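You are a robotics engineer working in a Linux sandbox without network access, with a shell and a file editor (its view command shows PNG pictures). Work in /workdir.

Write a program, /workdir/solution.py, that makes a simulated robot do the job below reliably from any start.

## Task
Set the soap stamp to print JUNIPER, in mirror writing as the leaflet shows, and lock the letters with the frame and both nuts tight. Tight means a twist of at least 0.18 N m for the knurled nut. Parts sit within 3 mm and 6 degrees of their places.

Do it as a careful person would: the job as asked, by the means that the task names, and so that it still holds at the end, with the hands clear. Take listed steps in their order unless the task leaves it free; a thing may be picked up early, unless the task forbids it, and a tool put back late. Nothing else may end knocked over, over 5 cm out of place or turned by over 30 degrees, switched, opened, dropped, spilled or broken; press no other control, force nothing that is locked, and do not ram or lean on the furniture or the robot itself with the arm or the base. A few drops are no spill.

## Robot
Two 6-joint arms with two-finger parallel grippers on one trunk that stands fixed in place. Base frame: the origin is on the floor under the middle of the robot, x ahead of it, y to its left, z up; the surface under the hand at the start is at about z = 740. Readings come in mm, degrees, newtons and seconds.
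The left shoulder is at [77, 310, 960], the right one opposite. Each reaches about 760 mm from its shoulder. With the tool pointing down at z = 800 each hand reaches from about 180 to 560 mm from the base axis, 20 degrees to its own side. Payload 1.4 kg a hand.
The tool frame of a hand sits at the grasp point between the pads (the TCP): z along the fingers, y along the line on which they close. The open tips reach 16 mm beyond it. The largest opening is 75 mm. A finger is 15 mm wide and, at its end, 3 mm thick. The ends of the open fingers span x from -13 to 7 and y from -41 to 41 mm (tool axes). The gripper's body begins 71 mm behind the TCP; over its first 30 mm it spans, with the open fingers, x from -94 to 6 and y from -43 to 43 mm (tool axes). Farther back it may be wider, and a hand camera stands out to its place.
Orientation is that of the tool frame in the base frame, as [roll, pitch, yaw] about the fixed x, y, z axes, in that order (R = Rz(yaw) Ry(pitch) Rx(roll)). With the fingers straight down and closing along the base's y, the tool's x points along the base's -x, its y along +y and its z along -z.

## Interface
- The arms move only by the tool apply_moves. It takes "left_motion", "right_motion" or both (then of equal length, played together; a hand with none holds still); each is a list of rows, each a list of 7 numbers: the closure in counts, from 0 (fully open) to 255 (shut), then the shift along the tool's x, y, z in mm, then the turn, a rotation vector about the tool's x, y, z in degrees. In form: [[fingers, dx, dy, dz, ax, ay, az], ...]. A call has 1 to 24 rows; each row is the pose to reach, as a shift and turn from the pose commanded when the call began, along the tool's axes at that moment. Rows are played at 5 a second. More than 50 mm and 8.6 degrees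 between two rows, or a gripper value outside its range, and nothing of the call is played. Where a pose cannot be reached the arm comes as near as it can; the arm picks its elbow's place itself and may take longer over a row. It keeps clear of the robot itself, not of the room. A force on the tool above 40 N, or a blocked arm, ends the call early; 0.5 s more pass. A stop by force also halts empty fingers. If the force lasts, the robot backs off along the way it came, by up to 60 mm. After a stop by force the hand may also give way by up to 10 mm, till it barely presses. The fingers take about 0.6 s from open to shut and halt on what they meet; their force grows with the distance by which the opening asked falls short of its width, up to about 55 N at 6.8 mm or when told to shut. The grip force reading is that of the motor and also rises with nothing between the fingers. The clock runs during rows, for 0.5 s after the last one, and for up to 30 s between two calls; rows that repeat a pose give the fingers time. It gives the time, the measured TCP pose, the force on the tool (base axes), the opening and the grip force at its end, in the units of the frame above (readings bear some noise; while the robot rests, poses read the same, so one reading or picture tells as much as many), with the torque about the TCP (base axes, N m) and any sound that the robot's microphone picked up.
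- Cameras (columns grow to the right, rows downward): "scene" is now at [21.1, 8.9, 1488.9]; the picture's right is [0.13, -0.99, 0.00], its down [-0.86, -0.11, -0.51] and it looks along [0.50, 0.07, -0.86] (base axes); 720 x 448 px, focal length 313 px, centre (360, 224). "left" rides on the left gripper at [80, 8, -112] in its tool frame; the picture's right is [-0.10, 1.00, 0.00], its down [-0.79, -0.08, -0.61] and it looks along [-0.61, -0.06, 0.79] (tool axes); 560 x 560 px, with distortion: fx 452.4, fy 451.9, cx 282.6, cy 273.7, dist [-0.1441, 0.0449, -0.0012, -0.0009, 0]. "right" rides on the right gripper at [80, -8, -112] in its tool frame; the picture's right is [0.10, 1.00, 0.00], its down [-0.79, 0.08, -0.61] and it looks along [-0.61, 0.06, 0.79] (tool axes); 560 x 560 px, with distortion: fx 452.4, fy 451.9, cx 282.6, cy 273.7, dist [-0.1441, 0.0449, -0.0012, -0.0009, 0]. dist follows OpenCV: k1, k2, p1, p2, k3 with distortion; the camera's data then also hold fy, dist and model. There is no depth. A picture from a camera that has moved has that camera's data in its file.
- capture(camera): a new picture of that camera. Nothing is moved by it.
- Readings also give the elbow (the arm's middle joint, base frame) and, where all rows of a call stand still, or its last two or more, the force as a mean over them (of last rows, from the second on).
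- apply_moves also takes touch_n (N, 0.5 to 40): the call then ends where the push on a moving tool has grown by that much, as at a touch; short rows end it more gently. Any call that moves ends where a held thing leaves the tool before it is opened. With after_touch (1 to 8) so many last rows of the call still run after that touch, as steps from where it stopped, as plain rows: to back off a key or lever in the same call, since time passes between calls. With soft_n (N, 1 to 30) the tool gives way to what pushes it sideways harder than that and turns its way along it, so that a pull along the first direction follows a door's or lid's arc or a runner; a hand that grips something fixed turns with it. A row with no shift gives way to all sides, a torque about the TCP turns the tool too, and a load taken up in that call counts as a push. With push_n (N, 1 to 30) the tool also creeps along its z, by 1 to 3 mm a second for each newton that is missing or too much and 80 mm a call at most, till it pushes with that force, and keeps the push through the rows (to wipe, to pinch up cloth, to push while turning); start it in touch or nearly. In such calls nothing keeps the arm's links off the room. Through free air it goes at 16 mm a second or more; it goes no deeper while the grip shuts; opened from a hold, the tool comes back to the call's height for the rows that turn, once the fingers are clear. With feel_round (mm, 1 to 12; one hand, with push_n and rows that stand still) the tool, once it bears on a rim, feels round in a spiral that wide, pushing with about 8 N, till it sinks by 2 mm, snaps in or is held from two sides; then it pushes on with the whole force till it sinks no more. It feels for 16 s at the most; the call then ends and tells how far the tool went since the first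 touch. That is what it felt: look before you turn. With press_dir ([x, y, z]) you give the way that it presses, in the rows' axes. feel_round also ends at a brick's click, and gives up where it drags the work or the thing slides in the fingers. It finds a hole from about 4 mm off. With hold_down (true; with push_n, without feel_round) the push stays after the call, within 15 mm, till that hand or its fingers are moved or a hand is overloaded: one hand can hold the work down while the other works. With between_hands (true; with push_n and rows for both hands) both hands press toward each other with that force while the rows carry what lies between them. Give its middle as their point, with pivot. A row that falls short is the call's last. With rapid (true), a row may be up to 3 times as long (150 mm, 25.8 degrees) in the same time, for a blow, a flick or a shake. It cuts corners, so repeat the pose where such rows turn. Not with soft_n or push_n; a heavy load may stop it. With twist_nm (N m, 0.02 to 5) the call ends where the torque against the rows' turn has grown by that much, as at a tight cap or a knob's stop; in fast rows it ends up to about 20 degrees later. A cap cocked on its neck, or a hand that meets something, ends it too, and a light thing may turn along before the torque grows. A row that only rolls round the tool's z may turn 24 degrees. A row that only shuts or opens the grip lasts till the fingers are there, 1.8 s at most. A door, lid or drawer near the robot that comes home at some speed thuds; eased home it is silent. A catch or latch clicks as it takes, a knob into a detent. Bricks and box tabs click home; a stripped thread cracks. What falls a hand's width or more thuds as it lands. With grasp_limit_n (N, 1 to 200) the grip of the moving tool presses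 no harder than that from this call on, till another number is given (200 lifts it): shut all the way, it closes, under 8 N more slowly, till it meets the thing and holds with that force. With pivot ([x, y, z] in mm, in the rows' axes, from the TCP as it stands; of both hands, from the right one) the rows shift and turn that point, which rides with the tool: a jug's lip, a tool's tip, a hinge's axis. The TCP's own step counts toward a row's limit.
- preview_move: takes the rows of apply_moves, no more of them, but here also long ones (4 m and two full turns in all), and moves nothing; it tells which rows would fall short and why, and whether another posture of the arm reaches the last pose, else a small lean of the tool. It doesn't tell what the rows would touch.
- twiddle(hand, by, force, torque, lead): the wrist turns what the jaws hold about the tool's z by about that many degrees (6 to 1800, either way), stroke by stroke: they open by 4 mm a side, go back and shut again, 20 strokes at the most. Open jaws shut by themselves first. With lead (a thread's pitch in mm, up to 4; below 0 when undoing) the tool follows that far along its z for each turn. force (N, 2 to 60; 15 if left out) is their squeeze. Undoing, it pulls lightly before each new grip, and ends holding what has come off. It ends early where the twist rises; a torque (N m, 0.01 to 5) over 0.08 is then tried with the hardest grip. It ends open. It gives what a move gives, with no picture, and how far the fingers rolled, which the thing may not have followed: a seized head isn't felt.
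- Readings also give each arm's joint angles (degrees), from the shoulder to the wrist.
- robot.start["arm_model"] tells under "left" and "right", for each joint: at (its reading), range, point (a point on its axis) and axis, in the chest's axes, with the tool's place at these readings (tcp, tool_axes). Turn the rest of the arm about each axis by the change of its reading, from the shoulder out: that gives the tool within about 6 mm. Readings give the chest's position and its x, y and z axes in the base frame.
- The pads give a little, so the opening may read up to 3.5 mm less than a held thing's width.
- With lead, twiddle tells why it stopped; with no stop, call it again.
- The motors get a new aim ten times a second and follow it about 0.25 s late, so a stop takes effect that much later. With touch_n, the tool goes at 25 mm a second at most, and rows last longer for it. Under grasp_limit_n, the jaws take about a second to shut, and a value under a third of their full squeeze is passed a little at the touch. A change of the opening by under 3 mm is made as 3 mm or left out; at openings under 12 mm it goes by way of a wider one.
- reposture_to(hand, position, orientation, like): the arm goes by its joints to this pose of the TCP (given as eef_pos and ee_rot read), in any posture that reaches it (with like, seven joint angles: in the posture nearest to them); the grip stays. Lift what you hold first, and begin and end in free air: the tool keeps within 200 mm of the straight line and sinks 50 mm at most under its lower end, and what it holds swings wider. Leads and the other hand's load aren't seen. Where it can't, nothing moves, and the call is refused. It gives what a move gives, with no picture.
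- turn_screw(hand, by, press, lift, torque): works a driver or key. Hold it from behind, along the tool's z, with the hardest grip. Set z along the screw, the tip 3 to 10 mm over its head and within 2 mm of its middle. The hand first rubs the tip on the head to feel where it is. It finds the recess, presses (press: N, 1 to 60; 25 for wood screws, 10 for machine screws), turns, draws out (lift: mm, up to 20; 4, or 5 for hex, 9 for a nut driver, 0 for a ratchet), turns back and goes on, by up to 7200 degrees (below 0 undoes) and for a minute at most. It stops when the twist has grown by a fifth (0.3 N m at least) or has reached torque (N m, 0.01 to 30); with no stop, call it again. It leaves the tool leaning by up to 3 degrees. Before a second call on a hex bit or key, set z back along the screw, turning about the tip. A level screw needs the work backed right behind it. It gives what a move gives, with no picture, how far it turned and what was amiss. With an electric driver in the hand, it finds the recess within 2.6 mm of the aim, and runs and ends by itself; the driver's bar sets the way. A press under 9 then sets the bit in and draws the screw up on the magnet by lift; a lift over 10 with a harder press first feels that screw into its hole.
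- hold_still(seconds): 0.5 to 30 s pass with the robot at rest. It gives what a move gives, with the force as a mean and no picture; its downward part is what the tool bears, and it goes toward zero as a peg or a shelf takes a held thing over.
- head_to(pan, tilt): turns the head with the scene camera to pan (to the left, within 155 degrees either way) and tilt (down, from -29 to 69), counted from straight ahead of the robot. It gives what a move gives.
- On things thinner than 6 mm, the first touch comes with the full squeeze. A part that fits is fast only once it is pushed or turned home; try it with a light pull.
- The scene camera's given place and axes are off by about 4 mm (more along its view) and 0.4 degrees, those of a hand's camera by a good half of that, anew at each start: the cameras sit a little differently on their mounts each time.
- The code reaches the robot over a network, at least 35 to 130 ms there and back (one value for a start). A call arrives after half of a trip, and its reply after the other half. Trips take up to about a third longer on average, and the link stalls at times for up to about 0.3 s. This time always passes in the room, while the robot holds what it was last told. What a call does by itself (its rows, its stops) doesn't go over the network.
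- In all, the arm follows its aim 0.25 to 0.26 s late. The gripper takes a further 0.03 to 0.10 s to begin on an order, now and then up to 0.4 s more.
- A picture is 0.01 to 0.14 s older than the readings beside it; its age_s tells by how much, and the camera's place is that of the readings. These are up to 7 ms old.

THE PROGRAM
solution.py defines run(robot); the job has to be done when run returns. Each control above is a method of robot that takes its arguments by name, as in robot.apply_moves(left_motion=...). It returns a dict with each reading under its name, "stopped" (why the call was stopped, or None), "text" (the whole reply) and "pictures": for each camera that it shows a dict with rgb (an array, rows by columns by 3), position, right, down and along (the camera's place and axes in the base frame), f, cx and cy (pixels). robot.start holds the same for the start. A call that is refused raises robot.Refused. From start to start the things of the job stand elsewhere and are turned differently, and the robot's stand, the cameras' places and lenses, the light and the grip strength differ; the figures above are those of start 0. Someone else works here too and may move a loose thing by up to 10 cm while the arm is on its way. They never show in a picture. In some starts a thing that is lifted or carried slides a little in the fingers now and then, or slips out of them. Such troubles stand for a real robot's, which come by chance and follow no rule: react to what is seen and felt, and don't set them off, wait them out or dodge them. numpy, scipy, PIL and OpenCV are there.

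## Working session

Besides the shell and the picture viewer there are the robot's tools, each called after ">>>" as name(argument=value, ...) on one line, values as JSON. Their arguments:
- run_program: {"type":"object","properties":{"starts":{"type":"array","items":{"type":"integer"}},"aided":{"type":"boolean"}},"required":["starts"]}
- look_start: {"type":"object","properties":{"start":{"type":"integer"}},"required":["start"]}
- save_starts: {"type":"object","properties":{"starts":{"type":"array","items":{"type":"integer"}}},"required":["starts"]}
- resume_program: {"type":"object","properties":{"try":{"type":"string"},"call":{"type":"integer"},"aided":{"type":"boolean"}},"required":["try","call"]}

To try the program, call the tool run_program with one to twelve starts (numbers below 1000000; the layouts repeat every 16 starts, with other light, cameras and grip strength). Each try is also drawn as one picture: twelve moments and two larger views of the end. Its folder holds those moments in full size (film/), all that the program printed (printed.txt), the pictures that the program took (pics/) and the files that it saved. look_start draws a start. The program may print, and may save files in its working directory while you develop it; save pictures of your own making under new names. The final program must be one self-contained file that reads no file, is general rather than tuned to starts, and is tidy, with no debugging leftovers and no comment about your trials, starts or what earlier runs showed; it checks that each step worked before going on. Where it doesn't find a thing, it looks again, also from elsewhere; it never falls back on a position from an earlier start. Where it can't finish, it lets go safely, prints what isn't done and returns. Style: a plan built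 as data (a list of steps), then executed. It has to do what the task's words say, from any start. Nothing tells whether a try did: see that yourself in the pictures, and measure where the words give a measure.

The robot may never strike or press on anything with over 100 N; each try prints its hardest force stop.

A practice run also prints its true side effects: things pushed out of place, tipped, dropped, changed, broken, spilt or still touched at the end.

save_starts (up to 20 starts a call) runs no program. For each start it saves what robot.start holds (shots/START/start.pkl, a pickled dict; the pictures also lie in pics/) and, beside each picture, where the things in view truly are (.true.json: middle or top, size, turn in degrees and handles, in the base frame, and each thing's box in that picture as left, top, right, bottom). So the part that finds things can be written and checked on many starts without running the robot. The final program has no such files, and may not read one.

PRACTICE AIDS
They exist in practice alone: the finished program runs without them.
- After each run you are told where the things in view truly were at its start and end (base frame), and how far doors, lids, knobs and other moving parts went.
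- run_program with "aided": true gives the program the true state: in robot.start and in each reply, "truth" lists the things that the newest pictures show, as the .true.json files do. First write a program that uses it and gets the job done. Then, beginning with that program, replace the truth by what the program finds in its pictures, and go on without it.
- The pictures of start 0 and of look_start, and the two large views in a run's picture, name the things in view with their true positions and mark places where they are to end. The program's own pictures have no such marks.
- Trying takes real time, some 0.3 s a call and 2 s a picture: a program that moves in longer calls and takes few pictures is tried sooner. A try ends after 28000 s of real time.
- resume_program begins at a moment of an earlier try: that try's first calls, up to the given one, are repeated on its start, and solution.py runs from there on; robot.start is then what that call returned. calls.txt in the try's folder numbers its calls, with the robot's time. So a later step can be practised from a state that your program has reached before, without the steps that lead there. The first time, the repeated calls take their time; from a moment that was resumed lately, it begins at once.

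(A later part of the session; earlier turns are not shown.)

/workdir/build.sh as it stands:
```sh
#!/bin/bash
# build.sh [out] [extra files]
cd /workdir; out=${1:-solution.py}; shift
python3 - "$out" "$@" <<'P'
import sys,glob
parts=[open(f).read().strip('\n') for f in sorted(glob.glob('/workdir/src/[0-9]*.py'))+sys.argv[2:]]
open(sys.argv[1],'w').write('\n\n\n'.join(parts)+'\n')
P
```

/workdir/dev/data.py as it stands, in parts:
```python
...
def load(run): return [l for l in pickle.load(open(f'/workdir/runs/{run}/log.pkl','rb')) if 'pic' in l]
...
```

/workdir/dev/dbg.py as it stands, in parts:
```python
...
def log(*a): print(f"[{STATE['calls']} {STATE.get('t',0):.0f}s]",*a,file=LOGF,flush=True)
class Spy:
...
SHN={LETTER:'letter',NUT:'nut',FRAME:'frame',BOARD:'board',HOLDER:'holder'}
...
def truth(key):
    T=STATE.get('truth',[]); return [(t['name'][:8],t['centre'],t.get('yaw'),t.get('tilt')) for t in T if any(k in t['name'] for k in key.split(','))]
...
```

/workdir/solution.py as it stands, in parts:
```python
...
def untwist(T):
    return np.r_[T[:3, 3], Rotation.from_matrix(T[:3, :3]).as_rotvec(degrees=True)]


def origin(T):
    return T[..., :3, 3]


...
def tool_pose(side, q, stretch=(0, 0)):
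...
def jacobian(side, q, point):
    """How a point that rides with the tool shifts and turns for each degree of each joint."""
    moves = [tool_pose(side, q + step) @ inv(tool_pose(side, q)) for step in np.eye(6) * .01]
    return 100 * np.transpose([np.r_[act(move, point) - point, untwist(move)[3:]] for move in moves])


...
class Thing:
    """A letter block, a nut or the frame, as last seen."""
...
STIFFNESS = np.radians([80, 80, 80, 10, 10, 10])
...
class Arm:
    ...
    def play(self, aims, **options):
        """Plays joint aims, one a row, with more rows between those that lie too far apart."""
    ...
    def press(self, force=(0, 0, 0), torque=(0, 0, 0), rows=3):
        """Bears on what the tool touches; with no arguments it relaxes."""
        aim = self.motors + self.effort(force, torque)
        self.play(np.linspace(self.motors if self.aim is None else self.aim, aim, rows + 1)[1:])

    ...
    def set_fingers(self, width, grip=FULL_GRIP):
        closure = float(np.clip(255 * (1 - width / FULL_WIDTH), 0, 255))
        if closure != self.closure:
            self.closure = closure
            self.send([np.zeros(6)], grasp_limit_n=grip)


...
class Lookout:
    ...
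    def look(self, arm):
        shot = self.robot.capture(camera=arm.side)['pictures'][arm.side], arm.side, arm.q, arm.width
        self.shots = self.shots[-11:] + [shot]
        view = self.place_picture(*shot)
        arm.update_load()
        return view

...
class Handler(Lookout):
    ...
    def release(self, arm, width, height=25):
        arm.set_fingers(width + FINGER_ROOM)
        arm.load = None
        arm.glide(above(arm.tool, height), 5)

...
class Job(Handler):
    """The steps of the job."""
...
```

```bash
cd /workdir; grep -v ' new ' runs/018_start11/log.txt | cut -c1-200; grep -v ' new \| look ' runs/018_start27/log.txt | cut -c1-200; grep -v ' new ' runs/018_start6/log.txt | tail -n +17| sed "s/\[('type hol.*)\]//" | cut -c1-200
```

```text
[5 8s]   look 5 left [(0.8, 0.55), (0.81, 0.5)] [354.4 192.7 -90.2 476.  216.  -89.1]
[7 14s]   look 7 left [(0.8, 0.58), (0.8, 0.78)] [354.2 193.  -90.1 476.1 215.5 -89.2]
[9 18s]   look 9 left [(0.92, 0.51), (0.02, 0.01)] [354.7 193.2 -90.1 476.7 215.5 -89.3]
[12 26s]   look 12 left [(0.76, 0.77), (0.82, 0.58)] [355.  193.1 -90.1 476.8 215.1 -89.3]
[16 36s]   look 16 right [(0.9, 0.59), (0.71, 0.96)] [356.3 192.4 -89.9 477.9 214.9 -89.1]
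[18 44s]   look 18 right [(0.81, 0.63), (0.77, 0.88)] [356.4 192.7 -89.9 478.1 214.4 -89.1]
[20 48s]   look 20 right [(0.84, 0.57), (0.85, 0.81)] [356.7 192.6 -89.9 478.2 215.2 -89.1]
[22 52s]   look 22 right [(0.84, 0.54), (0.85, 0.11)] [356.6 192.5 -89.9 478.3 215.2 -89. ]
[22 52s]   look 5 left [(0.8, 0.53), (0.8, 0.5)] [356.6 192.3 -89.9 478.3 215.4 -89. ]
[22 52s]   look 7 left [(0.9, 0.58), (0.8, 0.78)] [356.2 192.6 -89.9 478.1 215.4 -89.1]
[22 52s]   look 9 left [(0.92, 0.51), (0.27, 0.01)] [356.6 192.7 -89.9 478.4 215.3 -89.1]
[22 52s]   look 12 left [(0.74, 0.77), (0.82, 0.58)] [356.6 192.7 -89.9 478.4 215.3 -89.1]
[22 52s]   look 16 right [(0.91, 0.62), (0.71, 0.97)] [356.5 192.7 -89.9 478.3 215.3 -89.1]
[22 52s]   look 18 right [(0.82, 0.62), (0.77, 0.88)] [356.7 192.6 -89.8 478.5 215.3 -89.1]
[22 52s]   look 20 right [(0.82, 0.57), (0.86, 0.82)] [356.9 192.9 -89.9 478.7 215.6 -89. ]
[22 52s]   look 22 right [(0.84, 0.54), (0.88, 0.11)] [356.7 192.8 -89.9 478.5 215.4 -89.1]
[22 52s]   look 5 left [(0.79, 0.53), (0.8, 0.5)] [356.7 192.8 -89.9 478.4 215.4 -89.1]
[22 52s]   look 7 left [(0.9, 0.58), (0.8, 0.78)] [356.7 192.8 -89.9 478.5 215.4 -89.1]
[22 52s]   look 9 left [(0.92, 0.51), (0.21, 0.01)] [356.7 192.8 -89.9 478.5 215.4 -89.1]
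[22 52s]   look 12 left [(0.76, 0.71), (0.82, 0.58)] [356.7 192.8 -89.9 478.5 215.4 -89.1]
[22 52s]   look 16 right [(0.9, 0.6), (0.71, 0.97)] [356.8 192.8 -89.9 478.5 215.5 -89.1]
[22 52s]   look 18 right [(0.91, 0.48), (0.77, 0.88)] [356.8 192.8 -89.9 478.5 215.5 -89.1]
[22 52s]   look 20 right [(0.89, 0.46), (0.86, 0.82)] [356.8 192.9 -89.9 478.6 215.6 -89.1]
[22 52s]   look 22 right [(0.84, 0.54), (0.88, 0.11)] [356.8 192.9 -89.9 478.5 215.5 -89.1]
[22 52s] pick J [308.6 345.6 760.3] tilt 0 left [-0.  0. 17.] 18 lean 8 direct
[27 78s]   look 27 left [(0.77, 0.49), (0.0, 0.0)] [356.8 192.9 -89.9 478.6 215.5 -89.1]
[30 84s]   picked 16.9
[32 87s]   look 32 left [(0.91, 0.2), (0.8, 0.55)] [356.8 193.  -89.9 478.5 215.5 -89.1]
[32 87s]   in hand [36.5  0.5 49.8  6.3  1.1  0.1] slip [-0.2  0.2  1.1] true:j d[ 2.2  2.8 -0.8] z803 yaw-89.0 tilt7
[33 90s]       [31.9  3.2 27.4  9.   0.3 -0. ]
[34 90s]   look 34 left [(0.95, 0.17), (0.8, 0.55)] [356.7 193.  -89.9 478.5 215.5 -89.1]
[34 90s]   in hand [32.   3.5 28.1  9.1  0.8  0.1] slip [-0.2  0.1  0.5] true:j d[ 2.5  2.4 -0.5] z781 yaw-89.0 tilt9
[35 94s]       [33.   3.2 16.5  9.1 -0.1 -0.1]
[36 95s]       [31.6 -0.9 15.8  8.4  0.2  0. ]
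[37 96s]       [32.2 -2.6 12.7  0.9  0.3 -0.1]
[38 98s]       [33.9 -0.9 13.1  1.  -0.1 -0.2]
[39 99s]       [33.2 -0.7 13.1  1.1  0.1 -0.3]
[40 100s]       [33.1  0.1 13.7  1.2  0.2 -0.3]
[41 100s]   in hand [33.2  0.4 14.1  1.3 -0.3 -0.3] slip [-0.1  0.3 -0.5] true:j d[ 2.1  2.4 -0.4] z767 yaw-89.0 tilt2
[42 102s]       [33.1  0.2 14.7  1.2 -0.3 -0.3]
[44 103s] SET J [ 32.7   0.1  14.2   0.1  -0.  179.9] true:j d[2.  2.9 0.7] z766 yaw-89.0 tilt0 [('type hol', [476.0, 212.0, 760.0], -89.0, 0)] cpu 29
[44 103s] SETBACK no grasp is within reach
[22 50s] pick J [310.6 343.9 760.3] tilt 0 left [ 0. -0. 17.] 18 lean 8 direct
[30 85s]   picked 17.2
[32 88s]   in hand [37.6 -2.2 49.1  6.3 -0.1  0.1] slip [ 0.1 -0.1 -0.1] true:j d[ 3.9  0.3 -0.5] z802 yaw-89.0 tilt7
[33 92s]       [31.4  1.9 25.1  9.1 -0.1  0.1]
[34 92s]   in hand [31.7  2.  25.8  9.2 -0.4  0.1] slip [ 0.1 -0.1 -0.3] true:j d[4.4 0.3 1.1] z777 yaw-89.0 tilt9
[35 94s]       [32.1  1.6 17.3  8.9  0.  -0. ]
[36 96s]       [32.5 -0.7 16.9  8.4 -0.1  0.1]
[37 97s]       [32.8 -2.  13.7  0.8 -0.2 -0.1]
[38 98s]       [35.   0.  14.5  1.  -0.5 -0.2]
[39 99s]       [34.6 -0.5 14.2  0.9 -0.4 -0.2]
[40 100s]       [33.6 -1.3 14.4  0.7 -0.2 -0.2]
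[41 100s]   in hand [33.6 -0.6 14.   0.8 -0.3 -0.1] slip [ 0.  -0.1 -0.1] true:j d[ 3.7  0.4 -0.5] z767 yaw-89.0 tilt1
[42 102s]       [33.7 -0.5 13.4  0.8 -0.3 -0.1]
[44 103s] SET J [  33.4   -0.5   14.     0.2   -0.1 -179.9] true:j d[3.9 0.7 0.5] z766 yaw-89.0 tilt0 [('type hol', [476.0, 213.0, 760.0], -89.0, 0)] cpu 32
[44 103s] pick U [285.4 133.7 752.5] tilt 0 left [ 0. -0. 17.] 18 lean 0 [334.2 201.4 747.8   0.    0.  150. ]
[51 117s]   picked 16.8
[53 120s]   in hand [  10.8 -145.7   43.3   -1.2   -1.1 -120.5] slip [0.1 0.3 1.4] true:u d[ 3.5  0.3 -0.2] z796 yaw151.0 tilt0
[21 49s]   look 5 left [(0.65, 0.56), (0.83, 0.66)] [408.2 138.9 -90.  531.7 139.1 -90. ]
[21 49s]   look 7 left [(0.68, 0.66), (0.8, 0.69)] [408.2 138.9 -90.  531.6 139.  -90. ]
[21 49s]   look 9 left [(0.92, 0.45), (0.79, 0.9)] [408.2 138.9 -90.  531.7 139.  -90. ]
[21 49s]   look 11 left [(0.81, 0.2), (0.0, 0.0)] [408.2 138.9 -90.  531.7 139.  -90. ]
[21 49s]   look 14 right [(0.85, 0.54), (0.77, 0.29)] [408.2 138.9 -90.  531.7 139.  -90. ]
[21 49s]   look 16 right [(0.89, 0.61), (0.77, 0.81)] [408.2 138.9 -90.  531.6 139.  -90. ]
[21 49s]   look 18 right [(0.85, 0.6), (0.73, 1.0)] [408.2 138.9 -90.  531.7 139.1 -90. ]
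[21 49s]   look 21 right [(0.84, 0.59), (0.0, 0.0)] [408.3 139.  -90.  531.7 139.1 -90. ]
[21 49s] pick frame [438.6 136.5 762. ] tilt 0 left [-20.  -0.   6.] 36 lean 0 direct
[26 82s]   look 26 left [(0.89, 0.21), (0.72, 0.59)] [408.5 138.9 -90.  531.9 139.  -90. ]
[29 89s]   picked 35.2
[31 92s]   look 31 left [(0.6, 0.16), (0.91, 0.11)] [408.5 138.9 -90.  531.9 139.  -90. ]
[31 92s]   in hand [ 0.2 -0.4 64.4  0.1 -0.1  0.3] slip [-0.1  0.2 -0. ] true:  d[ 3.5 -1.2  1.4] z807 yaw-90.0 tilt0
[33 94s]   look 33 left [(0.65, 0.15), (0.84, 0.19)] [408.6 138.9 -90.  532.  139.  -90. ]
[33 94s]   in hand [-0.4 -0.7 49.7  0.3 -0.5 -0.2] slip [ 0.2 -0.5  0.4] true:  d[ 4.3 -1.5  0.7] z793 yaw-90.0 tilt0
[34 97s]       [ 0.6 -1.2 37.7 -0.2 -0.2 -0.1]
[35 97s]   look 35 left [(0.58, 0.14), (0.84, 0.19)] [408.6 138.9 -90.  532.  139.  -90. ]
[35 97s]   in hand [-0.1 -1.  37.1 -0.5  0.2  0.1] slip [-0.2  0.5 -0.4] true:  d[ 4.  -0.9  0.1] z781 yaw-90.0 tilt1
[36 100s]       [ 0.5 -0.9 29.8 -0.3  0.  -0.1]
[37 102s]       [-0.9 -0.2 19.5 -0.1  0.   0. ]
[38 102s]   look 38 left [(0.56, 0.12), (0.92, 0.24)] [408.6 139.  -90.  532.  139.  -90. ]
[38 102s]   in hand [-1.2  0.1 18.8  0.1 -0.   0. ] slip [-0.1  0.3  0.1] true:  d[ 4.1 -0.7 -0.2] z763 yaw-90.0 tilt0
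[39 104s]       [-1.3 -0.1 18.6  0.1 -0.   0. ]
[41 106s] 
[41 106s] pick nut [354.4 179.8 759.7] tilt 0 left [-0.  0. 12.] 25.4 lean 0 direct
[48 121s]   picked 24.7
[50 126s]   in hand [-68.5  -0.5  63.8   1.5   2.2   0.1] slip [-0.3  0.7  2.5] true:  d[ 4.3 -0.9  0.7] z815 yaw-36.0 tilt1
[52 128s]   in hand [-68.9   2.6  50.6   0.7   0.2  -0.1] slip [-0.1  0.2 -0.1] true:  d[ 3.6 -1.2  0.6] z802 yaw-36.0 tilt2
[53 131s]       [-68.8  -0.2  39.8   0.1   0.1   0.1]
[54 149s]    apply_moves None {'the left tool went since the first touch': [0.3, 0.0, -0.7]}
[54 149s]       [-67.2  -0.3  30.6  -0.5   0.1   1.8]
[55 149s]   in hand [-67.8  -0.2  31.7   0.5   2.    1.8] slip [-0.2 -0.7  2.1] true:  d[ 3.8 -1.6 -0.3] z784 yaw-37.0 tilt0
[57 152s]       [-67.6   0.3  32.8   0.6   2.    2. ]
[58 153s]       [-67.7   0.   32.6   0.5   2.    2. ]
[59 155s] left 25 180.0
[66 175s] 0 dz -0.43 25.2 25.2 [0.06, 0.08, 0.09] [0.17, -0.65, 0.22, 0.32, -0.17, -0.65]
[70 180s]     [-68.    0.   32.7   0.    0.    0. ] 0.76 true:  d[ 4.1 -1.   1.7] z783 yaw145.0 tilt0  [-2.  -0.1  0.3 -0.2 -0.1 -0.2]
[72 187s] 1 dz -1.24 25.5 25.5 [-0.04, -0.07, 0.07] [0.17, -0.81, 0.31, 0.05, -0.15, -0.56]
[76 192s]     [-68.    0.   32.5   0.    0.   -0. ] 0.70 true:  d[ 4.1 -1.   1.5] z783 yaw-34.0 tilt0  [-0.9 -0.4  1.2 -0.1 -0.2 -0.1]
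[78 200s] 2 dz -0.58 25.3 25.3 [0.02, 0.03, 0.07] [0.24, -0.99, 0.96, -0.25, -0.19, -0.51]
[82 205s]     [-68.   0.  32.   0.   0.   0.] 0.73 true:  d[ 4.2 -1.   2. ] z782 yaw147.0 tilt0  [ 0.1 -0.1  0.9 -0.  -0.3  0.1]
[84 212s] 3 dz -0.60 25.5 25.5 [-0.03, 0.08, 0.06] [0.34, -0.69, 0.67, -0.26, -0.09, -0.76]
[88 217s]     [-68.    0.   31.6   0.    0.    0. ] 0.73 true:  d[ 4.2 -1.   1.6] z782 yaw-31.0 tilt0  [-2.1  0.2 -0.3 -0.1 -0.1 -0. ]
[90 225s] 4 dz -1.42 25.3 25.3 [0.01, -0.04, 0.07] [0.25, -1.11, 1.43, -0.75, 0.16, -0.49]
[94 230s]     [-68.   0.  31.   0.   0.   0.] 0.77 true:  d[ 4.2 -1.   2. ] z781 yaw150.0 tilt0  [-1.1 -0.5  0.6 -0.  -0.4 -0.1]
[96 237s] 5 dz -1.03 25.7 25.5 [-0.01, 0.1, 0.1] [0.27, -0.97, 1.13, -0.64, -0.14, -0.63]
[100 242s]     [-68.    0.   30.3   0.    0.    0. ] 0.73 true:  d[ 4.2 -1.   1.3] z781 yaw-27.0 tilt0  [-1.   0.5  1.6 -0.  -0.1  0.1]
[102 250s] 6 dz -0.77 25.3 25.3 [0.01, 0.02, 0.01] [0.22, -0.86, 0.81, -0.19, -0.15, -0.72]
[106 255s]     [-68.    0.   29.7   0.    0.    0. ] 0.71 true:  d[ 4.2 -1.   1.7] z780 yaw155.0 tilt0  [-1.4 -0.8  1.9 -0.1 -0.2 -0. ]
[108 262s] 7 dz -0.46 25.5 23.8 [0.01, -0.08, 0.08] [0.3, -1.3, 1.43, -0.92, -0.45, -0.72]
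[112 267s]     [-68.    0.   29.4   0.    0.    0. ] 0.74 true:  d[ 4.3 -1.   1.4] z780 yaw-7.0 tilt0  [-1.1  1.1  2.6 -0.2 -0.2 -0. ]
[114 276s] 8 dz -0.86 23.8 23.8 [-0.02, 0.02, 0.12] [0.27, -0.52, -0.07, 0.46, -0.21, -0.67]
[118 280s]     [-68.   -0.   28.9   0.    0.    0. ] 0.72 true:  d[ 4.3 -1.   1.9] z779 yaw173.0 tilt0  [-1.5  0.4  2.  -0.2 -0.  -0.2]
[120 289s] 9 dz -0.21 23.8 23.8 [0.0, -0.18, 0.05] [0.35, -0.63, 0.29, -0.06, 0.02, -0.38]
[124 294s]     [-68.    0.   28.3   0.    0.    0. ] 0.68 true:  d[ 4.3 -1.   1.3] z779 yaw-7.0 tilt0  [-2.3  0.6  1.9  0.  -0.2 -0. ]
[126 302s] 10 dz -0.72 23.8 23.8 [-0.01, 0.07, 0.09] [0.2, -0.35, -0.28, 0.69, -0.13, -0.56]
[130 307s]     [-68.  -0.  28.   0.   0.   0.] 0.69 true:  d[ 4.3 -1.   2. ] z778 yaw173.0 tilt0  [-0.4  0.5  0.8 -0.2 -0.2 -0.1]
[132 315s] 11 dz -0.48 23.8 23.8 [0.01, 0.13, 0.11] [0.31, -0.76, 0.58, -0.07, -0.16, -0.74]
[136 320s]     [-68.    0.   27.3   0.    0.    0. ] 0.71 true:  d[ 4.3 -1.   1.3] z778 yaw-7.0 tilt0  [-1.6 -0.9  1.4 -0.1 -0.2  0.1]
[138 329s] 12 dz -1.22 23.8 23.8 [-0.02, -0.03, 0.06] [0.26, -0.4, 0.02, 0.19, -0.21, -0.61]
[142 334s]     [-68.    0.   27.1   0.    0.    0. ] 0.73 true:  d[ 4.3 -1.   2.1] z777 yaw173.0 tilt0  [-1.   0.2  0.5  0.  -0.2  0. ]
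[144 343s] 13 dz -0.97 23.8 24.5 [-0.06, 0.01, 0.18] [0.34, -0.48, 0.11, 0.32, -0.12, -1.48]
[148 348s]     [-68.    0.   26.4   0.    0.   -0. ] 0.72 true:  d[ 4.3 -1.   1.4] z777 yaw1.0 tilt0  [-0.5  0.1  0.9  0.1 -0.2 -0.2]
[150 356s] 14 dz -2.56 24.8 24.0 [0.0, -0.03, 0.09] [0.17, -0.71, 0.29, 0.23, -0.04, -0.64]
[154 360s]     [-68.   -0.   26.7   0.    0.   -0. ] 0.72 true:  d[ 4.3 -1.   1.7] z777 yaw-6.0 tilt0  [-0.5  1.2  1.  -0.  -0.4 -0.3]
[156 369s] 15 dz -1.79 23.8 23.8 [-0.03, -0.03, 0.1] [0.3, -0.82, 0.27, 0.2, -0.08, -0.59]
[160 374s]     [-68.   -0.   26.5   0.    0.   -0. ] 0.70 true:  d[ 4.3 -1.   1.5] z777 yaw-6.0 tilt0  [-2.1  0.3  1.2  0.1 -0.1  0.1]
[162 383s] 16 dz -1.95 23.8 23.6 [0.03, 0.03, 0.05] [0.16, -1.2, 0.99, -0.13, -0.09, -0.58]
[166 388s]     [-68.   -0.   26.7   0.    0.   -0. ] 0.71 true:  d[ 4.3 -1.   1.7] z777 yaw-7.0 tilt0  [-1.6 -0.1  1.4 -0.  -0.3 -0. ]
[168 397s] 17 dz -2.26 23.8 23.6 [0.0, -0.03, 0.03] [0.14, -0.67, -0.09, 0.68, -0.01, -0.39]
[172 402s]     [-68.   -0.   26.5   0.    0.   -0. ] 0.71 true:  d[ 4.3 -1.   1.5] z777 yaw-7.0 tilt0  [-0.7  0.3  0.8 -0.2 -0.3 -0.1]
[174 405s] 0.1 [-0.8  1.3  1.7 -0.1 -0.2  0. ] [0.01, 0.11, -0.04]
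[175 406s] 0.2 [ 0.3 -0.7 -0.4  0.2  0.1 -0. ] [-0.04, 0.18, 0.09]
[176 408s] 0.2 [ 0.1 -0.2 -0.2  0.1  0.   0.1] [-0.11, 0.24, 0.17]
[177 409s] 0.3 [-0.   0.1  0.1  0.   0.   0.1] [-0.08, 0.3, 0.18]
[178 410s] 0.3 [-0.1  0.1  0.1 -0.  -0.  -0. ] [-0.03, 0.27, 0.16]
[179 411s] 0.3 [-0. -0.  0.  0.  0. -0.] [-0.05, 0.29, 0.18]
[180 413s] 0.4 [ 0.3 -0.  -0.2  0.1 -0.   0.2] [-0.09, 0.41, 0.15]
[181 414s] 0.4 [-0.  0.  0.  0.  0.  0.] [-0.1, 0.28, 0.18]
[182 415s] 0.5 [ 0.   0.3 -0.   0.   0.   0.4] [-0.11, 0.31, 0.21]
[183 416s] 0.5 [-0.1  0.2  0.3  0.1  0.   0.4] [-0.12, 0.14, 0.24]
[187 421s] 
```

```bash
cd /workdir && sed -n '172,184p' runs/018_start6/calls.txt | cut -c1-330; grep -v ' new \| look ' runs/018_start43/log.txt | sed "s/\[('type hol.*)\]//" | cut -c1-170 | sed -n '4,26p;48,70p'
cat >> dev/dbg.py <<'E'
def restore(robot,path):
    d=pickle.load(open('/workdir/runs/'+path,'rb')); job=Job(robot); w=job.world; S={v:k for k,v in SHN.items()}
    w.calibration.mean,w.calibration.spread=d['mean'],d['spread']; w.things+=[Thing(S[a],b,c,e,S[f]) for a,b,c,e,f in d['things']]
    for s,(m,sl,wd,cl,aim,ld,held) in d['arms'].items():
        a=job.arms[s]; a.slack,a.closure,a.aim,a.held=sl,cl,aim,held; a.load=None if ld is None else w.things[ld]
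    return job
E
cat > dev/x7.py <<'E'
def run(robot):
    robot=Spy(robot); job=restore(robot,'018_start6/s0172.pkl'); arm=job.arms['left']; w=job.world; np.set_printoptions(precision=2)
    arm.set_fingers(0); T0=arm.tool
    def rep(s): 
        r=STATE['last']; F=np.r_[np.array(r['left_wrist_force'])/1000,np.radians(r['left_moment'])]; tau=np.degrees(F@jacobian('left',arm.motors,origin(tool_pose('left',arm.motors))))
        log(s,untwist(inv(T0)@arm.tool),r['left_wrist_force'],arm.moment,'k*d',(arm.aim-arm.motors)*STIFFNESS,'tau',-tau)
    for tq in [0,.2,.3,.4,.5,.6,.7,.8,1,1.2]:
        arm.press((0,0,-4),(0,0,-tq)); rep(tq)
        if tq in(.5,.8,1.2): arm.play([arm.aim]*4); rep('hold'); robot.capture(camera='left'); log(truth('holder,nut'))
    arm.press(); rep('relax'); job.release(arm,25); job.look(arm); log(truth('holder,nut'))
E
./build.sh solution.py dev/dbg.py dev/x7.py
```

```text
172 401.9 s capture
173 403.4 s apply_moves
174 405.0 s apply_moves
175 406.2 s apply_moves
176 407.5 s apply_moves
177 408.7 s apply_moves
178 410.0 s apply_moves
179 411.2 s apply_moves
180 412.6 s apply_moves
181 413.8 s apply_moves
182 415.0 s apply_moves
183 416.3 s apply_moves
184 417.5 s apply_moves
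[33 88s]   in hand [-0.9 -0.4 49.2 -0.2 -0.1 -0.3] slip [-0.   0.1 -0. ] true:  d[-1.7  5.4  0.2] z793 yaw-89.0 tilt1
[34 91s]       [-0.7  0.1 39.   0.  -0.1 -0. ]
[35 91s]   in hand [-0.7  0.1 38.8  0.4 -0.1  0.1] slip [0. 0. 0.] true:  d[-2.3  5.2 -0.2] z783 yaw-89.0 tilt1
[36 94s]       [-0.5 -1.4 30.  -0.2  0.   0. ]
[37 96s]       [ 0.6 -0.4 19.4 -0.  -0.  -0.1]
[38 96s]   in hand [ 0.8 -0.3 18.9 -0.2  0.2 -0.1] slip [-0.2  0.3  0.2] true:  d[-1.6  4.7 -0.1] z763 yaw-89.0 tilt0
[39 98s]       [ 0.9  0.1 19.  -0.1  0.2 -0.1]
[41 100s] 
[41 100s] pick nut [382.2  54.6 759.7] tilt 0 left [ 0. -0. 12.] 25.4 lean 0 direct
[48 115s]   picked 23.1
[50 118s]   in hand [-69.5   0.8  64.6   0.2   2.1 120.3] slip [-0.7  0.8  2. ] true:  d[-1.7  4.9  1.6] z815 yaw128.0 tilt4
[51 120s]       [-68.8  -0.5  47.5   0.   -0.  120. ]
[52 120s]   in hand [-68.6  -1.   47.   -0.1  -0.3 120. ] slip [-0.2  0.3 -0.3] true:  d[-1.9  5.3  1. ] z798 yaw128.0 tilt2
[53 123s]       [-68.6  -3.3  40.2  -0.3   0.5 120. ]
[54 140s]    apply_moves None {'the left tool went since the first touch': [-0.2, -0.6, -0.5]}
[54 140s]       [-68.6  -2.4  38.5   3.3  -2.7 120. ]
[55 140s]   in hand [-68.5  -1.5  39.1   3.4  -3.2 120. ] slip [-0.1  0.1 -0.3] true:  d[-1.2  4.9  0.1] z791 yaw128.0 tilt3
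[58 144s]       [-67.8  -0.   47.1  -0.   -0.1 119.8]
[59 144s]   in hand [-68.   -0.3  47.   -0.    0.1 119.8] slip [-0.1  0.1  0.2] true:  d[-1.2  4.6  1. ] z798 yaw128.0 tilt3
[60 147s]       [-67.8   0.3  39.8  -0.3  -0.1 120.3]
[61 164s]    apply_moves None {'the left tool went since the first touch': [0.1, -0.1, -0.4]}
[61 164s]       [-66.6   0.7  31.8   0.1   0.5 121.1]
[62 164s]   in hand [-68.   -0.2  32.3   0.    3.9 121.1] slip [ 0.1 -0.5  2.7] true:  d[-1.6  4.4  0.3] z784 yaw130.0 tilt0
[127 303s] 9 dz -0.37 23.8 23.8 [0.07, -0.01, 0.07] [0.24, -0.96, 1.29, -1.04, -0.07, -0.68]
[131 308s]     [-68.   -0.   28.3   0.    0.  120. ] 0.63 true:  d[-1.8  4.7  1.3] z779 yaw135.0 tilt0  [-1.  -0.1 -0.   0.1  0.  -0.1]
[133 316s] 10 dz -0.98 23.8 23.8 [0.0, -0.03, 0.08] [0.25, -1.09, 1.19, -0.81, -0.06, -0.86]
[137 321s]     [-68.   -0.   27.7   0.    0.  120. ] 0.64 true:  d[-1.8  4.7  1.7] z778 yaw-44.0 tilt0  [-0.2  0.   0.2 -0.2  0.   0. ]
[139 329s] 11 dz -0.81 23.8 23.8 [0.05, -0.09, 0.05] [0.24, -0.75, 0.73, -0.52, 0.14, -0.57]
[143 333s]     [-68.   -0.   27.1   0.    0.  120. ] 0.64 true:  d[-1.8  4.7  1.1] z778 yaw135.0 tilt0  [-0.9 -0.3 -0.4 -0.2  0.1 -0. ]
[146 343s] 12 dz -0.68 23.8 23.8 [0.04, 0.02, 0.06] [0.22, -0.84, 1.03, -0.74, 0.22, -0.8]
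[150 348s]     [-68.    0.   26.7   0.    0.  120. ] 0.63 true:  d[-1.8  4.7  1.7] z777 yaw-45.0 tilt0  [-1.1 -0.6 -0.3  0.2 -0.2  0.1]
[152 355s] 13 dz -1.11 23.8 25.3 [0.03, -0.06, 0.15] [0.46, -0.67, 0.51, -0.35, -0.18, -0.89]
[156 360s]     [-68.   -0.   26.3   0.    0.  120. ] 0.69 true:  d[-2.7  4.7  1.3] z777 yaw160.0 tilt0  [-0.7 -0.6 -0.4 -0.1  0.1 -0.2]
[158 367s]    apply_moves stopped in row 19 (left hand): the held thing left the tool; the commanded pose is now the measured one {'stopped in row 19 (left hand)': 'the h
[158 367s] SETBACK the left arm stopped: stopped in row 19 (left hand): the held thing left the tool; the commanded pose is now the measured one
```

>>> resume_program(try="018_start6", call=172, aided=true)

```text
start 6: the program ran to its end; ended at 424 s after 21 calls; force stops 0; side effects: none; picture: runs/019_start6/film.png
truly, at the start (base frame, mm): type holder middle [528.0, 140.0, 760.0], turned -90.0 degrees; letter j type block middle [367.0, 267.0, 760.0], turned -180.0 degrees; letter u type block middle [337.0, 43.0, 752.0], turned 2.0 degrees; letter n type block middle [451.0, 328.0, 760.0], turned 103.0 degrees; letter i type block middle [337.0, 121.0, 752.0], turned 180.0 degrees; letter p type block middle [411.0, 343.0, 756.0], turned 162.0 degrees; letter e type block middle [383.0, -12.0, 760.0], turned 39.0 degrees; letter r type block middle [477.0, 123.0, 752.0], turned 21.0 degrees; locking frame middle [436.0, 140.0, 759.0], turned -90.0 degrees; knurled nut middle [451.0, 275.0, 758.0], turned -31.0 degrees; knurled nut middle [351.0, 180.0, 758.0], turned 55.0 degrees; letter a type block middle [369.0, 222.0, 760.0], turned -90.0 degrees; letter l type block middle [369.0, 99.0, 760.0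], turned -90.0 degrees; type board middle [405.0, 140.0, 747.0], turned -90.0 degrees; face cloth middle [461.0, 490.0, 760.0], its own corners [[548.0, 525.0, 772.0], [472.0, 450.0, 742.0], [536.0, 447.0, 747.0], [345.0, 587.0, 750.0]], 28% lying open; gift tray middle [515.0, -220.0, 754.0], turned -90.0 degrees
truly, at the end (base frame, mm): type holder middle [528.0, 140.0, 760.0], turned -90.0 degrees; letter j type block middle [367.0, 267.0, 760.0], turned -180.0 degrees; letter u type block middle [337.0, 43.0, 752.0], turned 2.0 degrees; letter n type block middle [451.0, 328.0, 760.0], turned 103.0 degrees; letter i type block middle [337.0, 121.0, 752.0], turned 180.0 degrees; letter p type block middle [411.0, 343.0, 756.0], turned 162.0 degrees; letter e type block middle [383.0, -12.0, 760.0], turned 39.0 degrees; letter r type block middle [477.0, 123.0, 752.0], turned 21.0 degrees; locking frame middle [528.0, 141.0, 763.0], turned -90.0 degrees; knurled nut middle [451.0, 275.0, 758.0], turned -31.0 degrees; knurled nut middle [528.0, 208.0, 777.0], turned -16.0 degrees; type board middle [405.0, 140.0, 747.0], turned -90.0 degrees; leaflet middle [678.0, 140.0, 873.0], turned -90.0 degrees; letter a type block middle [369.0, 222.0, 760.0], turned -90.0 degrees; letter l type block middle [369.0, 99.0, 760.0], turned -90.0 degrees; slatted soap dish middle [612.0, 443.0, 749.0], turned -90.0 degrees
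```

```bash
cd /workdir; ls runs | tail -2; cat runs/019*/log.txt
```

```text
018_start6
019_start6
[2 404s] 0 [-0.58  0.71  1.25  0.09 -0.07 -0.  ] [1.4, -0.1, 3.6] [-0.03, 0.24, -0.02] k*d [0.03 1.77 0.16 0.14 0.17 0.01] tau [ 0.06  1.63  1.13  0.15  0.22 -0.04]
[3 406s] 0.2 [-0.47  0.48  1.04  0.14 -0.05  0.04] [3.0, 1.0, 5.3] [-0.07, 0.23, 0.04] k*d [ 0.17  1.49  1.07  0.05  0.19 -0.18] tau [ 0.79  2.66  2.06  0.55  0.13 -0.18]
[4 407s] 0.3 [-0.4   0.37  0.9   0.21 -0.13  0.24] [0.1, 0.7, 4.9] [-0.11, 0.13, 0.19] k*d [ 0.26  1.52  1.02  0.05  0.17 -0.27] tau [ 0.53  2.11  1.11 -0.04  0.23 -0.2 ]
[5 408s] 0.4 [-0.45  0.64  1.13  0.21 -0.13  0.44] [4.6, 0.5, 4.2] [-0.08, 0.25, 0.14] k*d [ 0.41  1.65  0.82  0.08  0.2  -0.36] tau [ 0.8   2.42  2.31  0.9   0.14 -0.35]
[6 409s] 0.5 [-0.53  1.08  1.38  0.19 -0.13  0.75] [-0.1, 0.8, 2.3] [-0.08, 0.31, 0.21] k*d [ 0.52  1.58  0.84  0.07  0.19 -0.44] tau [ 0.57  0.71  0.21 -0.31  0.09 -0.22]
[7 411s] hold [-0.46  1.05  1.23  0.22 -0.12  0.96] [0.0, 0.1, 3.0] [-0.08, 0.31, 0.2] k*d [ 0.53  1.53  0.95  0.06  0.19 -0.41] tau [ 0.25  1.06  0.44 -0.26  0.23 -0.21]
[8 411s] [('type hol', [528.0, 140.0, 761.0], -90.0, 0), ('knurled ', [451.0, 275.0, 758.0], -31.0, 0), ('knurled ', [528.0, 208.0, 777.0], -8.0, 0)]
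[9 412s] 0.6 [-0.26  0.71  0.69  0.38 -0.13  1.63] [0.6, 0.3, 3.5] [-0.06, 0.27, 0.29] k*d [ 0.55  1.46  1.16  0.05  0.17 -0.48] tau [ 0.49  1.42  0.79 -0.08  0.19 -0.33]
[10 413s] 0.7 [-0.43  1.41  1.23  0.45 -0.17  2.64] [-0.1, 1.5, 3.0] [-0.01, 0.31, 0.33] k*d [ 0.72  1.65  0.72  0.1   0.18 -0.52] tau [ 1.02  1.01  0.35 -0.32 -0.06 -0.35]
[11 414s] 0.8 [-0.32  1.47  0.94  0.67 -0.17  4.04] [4.6, 0.7, 3.0] [-0.17, 0.35, 0.27] k*d [ 0.82  1.55  1.1   0.08  0.17 -0.55] tau [ 1.03  1.78  1.91  0.79  0.15 -0.49]
[12 416s] hold [-0.37  1.66  1.42  0.75 -0.17  4.44] [1.0, 1.1, 1.9] [-0.07, 0.35, 0.26] k*d [ 0.82  1.63  0.86  0.12  0.17 -0.48] tau [ 0.87  0.67  0.43 -0.1  -0.01 -0.32]
[13 416s] [('type hol', [528.0, 140.0, 761.0], -90.0, 0), ('knurled ', [451.0, 275.0, 758.0], -31.0, 0), ('knurled ', [528.0, 208.0, 777.0], -11.0, 0)]
[14 417s] 1 [-0.54  2.1   1.35  1.06 -0.25  6.71] [1.5, 0.1, 2.8] [-0.21, 0.38, 0.41] k*d [ 0.99  1.54  1.05  0.1   0.15 -0.6 ] tau [ 0.6   1.16  0.83  0.03  0.33 -0.49]
[15 418s] 1.2 [-0.21  2.21  1.25  1.57 -0.18  9.61] [2.9, 0.9, 3.5] [-0.14, 0.39, 0.42] k*d [ 1.23  1.59  0.91  0.14  0.16 -0.69] tau [ 1.11  1.67  1.42  0.34  0.13 -0.57]
[16 420s] hold [-0.16  2.26  1.24  1.65 -0.17 10.12] [2.9, -0.1, 1.5] [-0.08, 0.38, 0.37] k*d [ 1.24  1.58  0.91  0.16  0.16 -0.61] tau [ 0.6   0.79  0.97  0.34  0.14 -0.51]
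[17 420s] [('type hol', [528.0, 140.0, 761.0], -90.0, 0), ('knurled ', [451.0, 275.0, 758.0], -31.0, 0), ('knurled ', [528.0, 208.0, 777.0], -16.0, 0)]
[18 422s] relax [ 0.2   1.92  1.03  1.74 -0.07 10.11] [-2.1, 0.2, 1.4] [0.07, 0.2, 0.01] k*d [ 0.25 -0.22 -0.02  0.02  0.03 -0.  ] tau [-0.09  0.08 -0.56 -0.69  0.02  0.08]
[21 424s]   look 21 left [(0.68, 0.14), (0.93, 0.19)] [408.68 138.83 -89.95 532.26 139.02 -90.07]
[21 424s] [('type hol', [528.0, 140.0, 760.0], -90.0, 0), ('knurled ', [451.0, 275.0, 758.0], -31.0, 0), ('knurled ', [528.0, 208.0, 777.0], -16.0, 0)]
```

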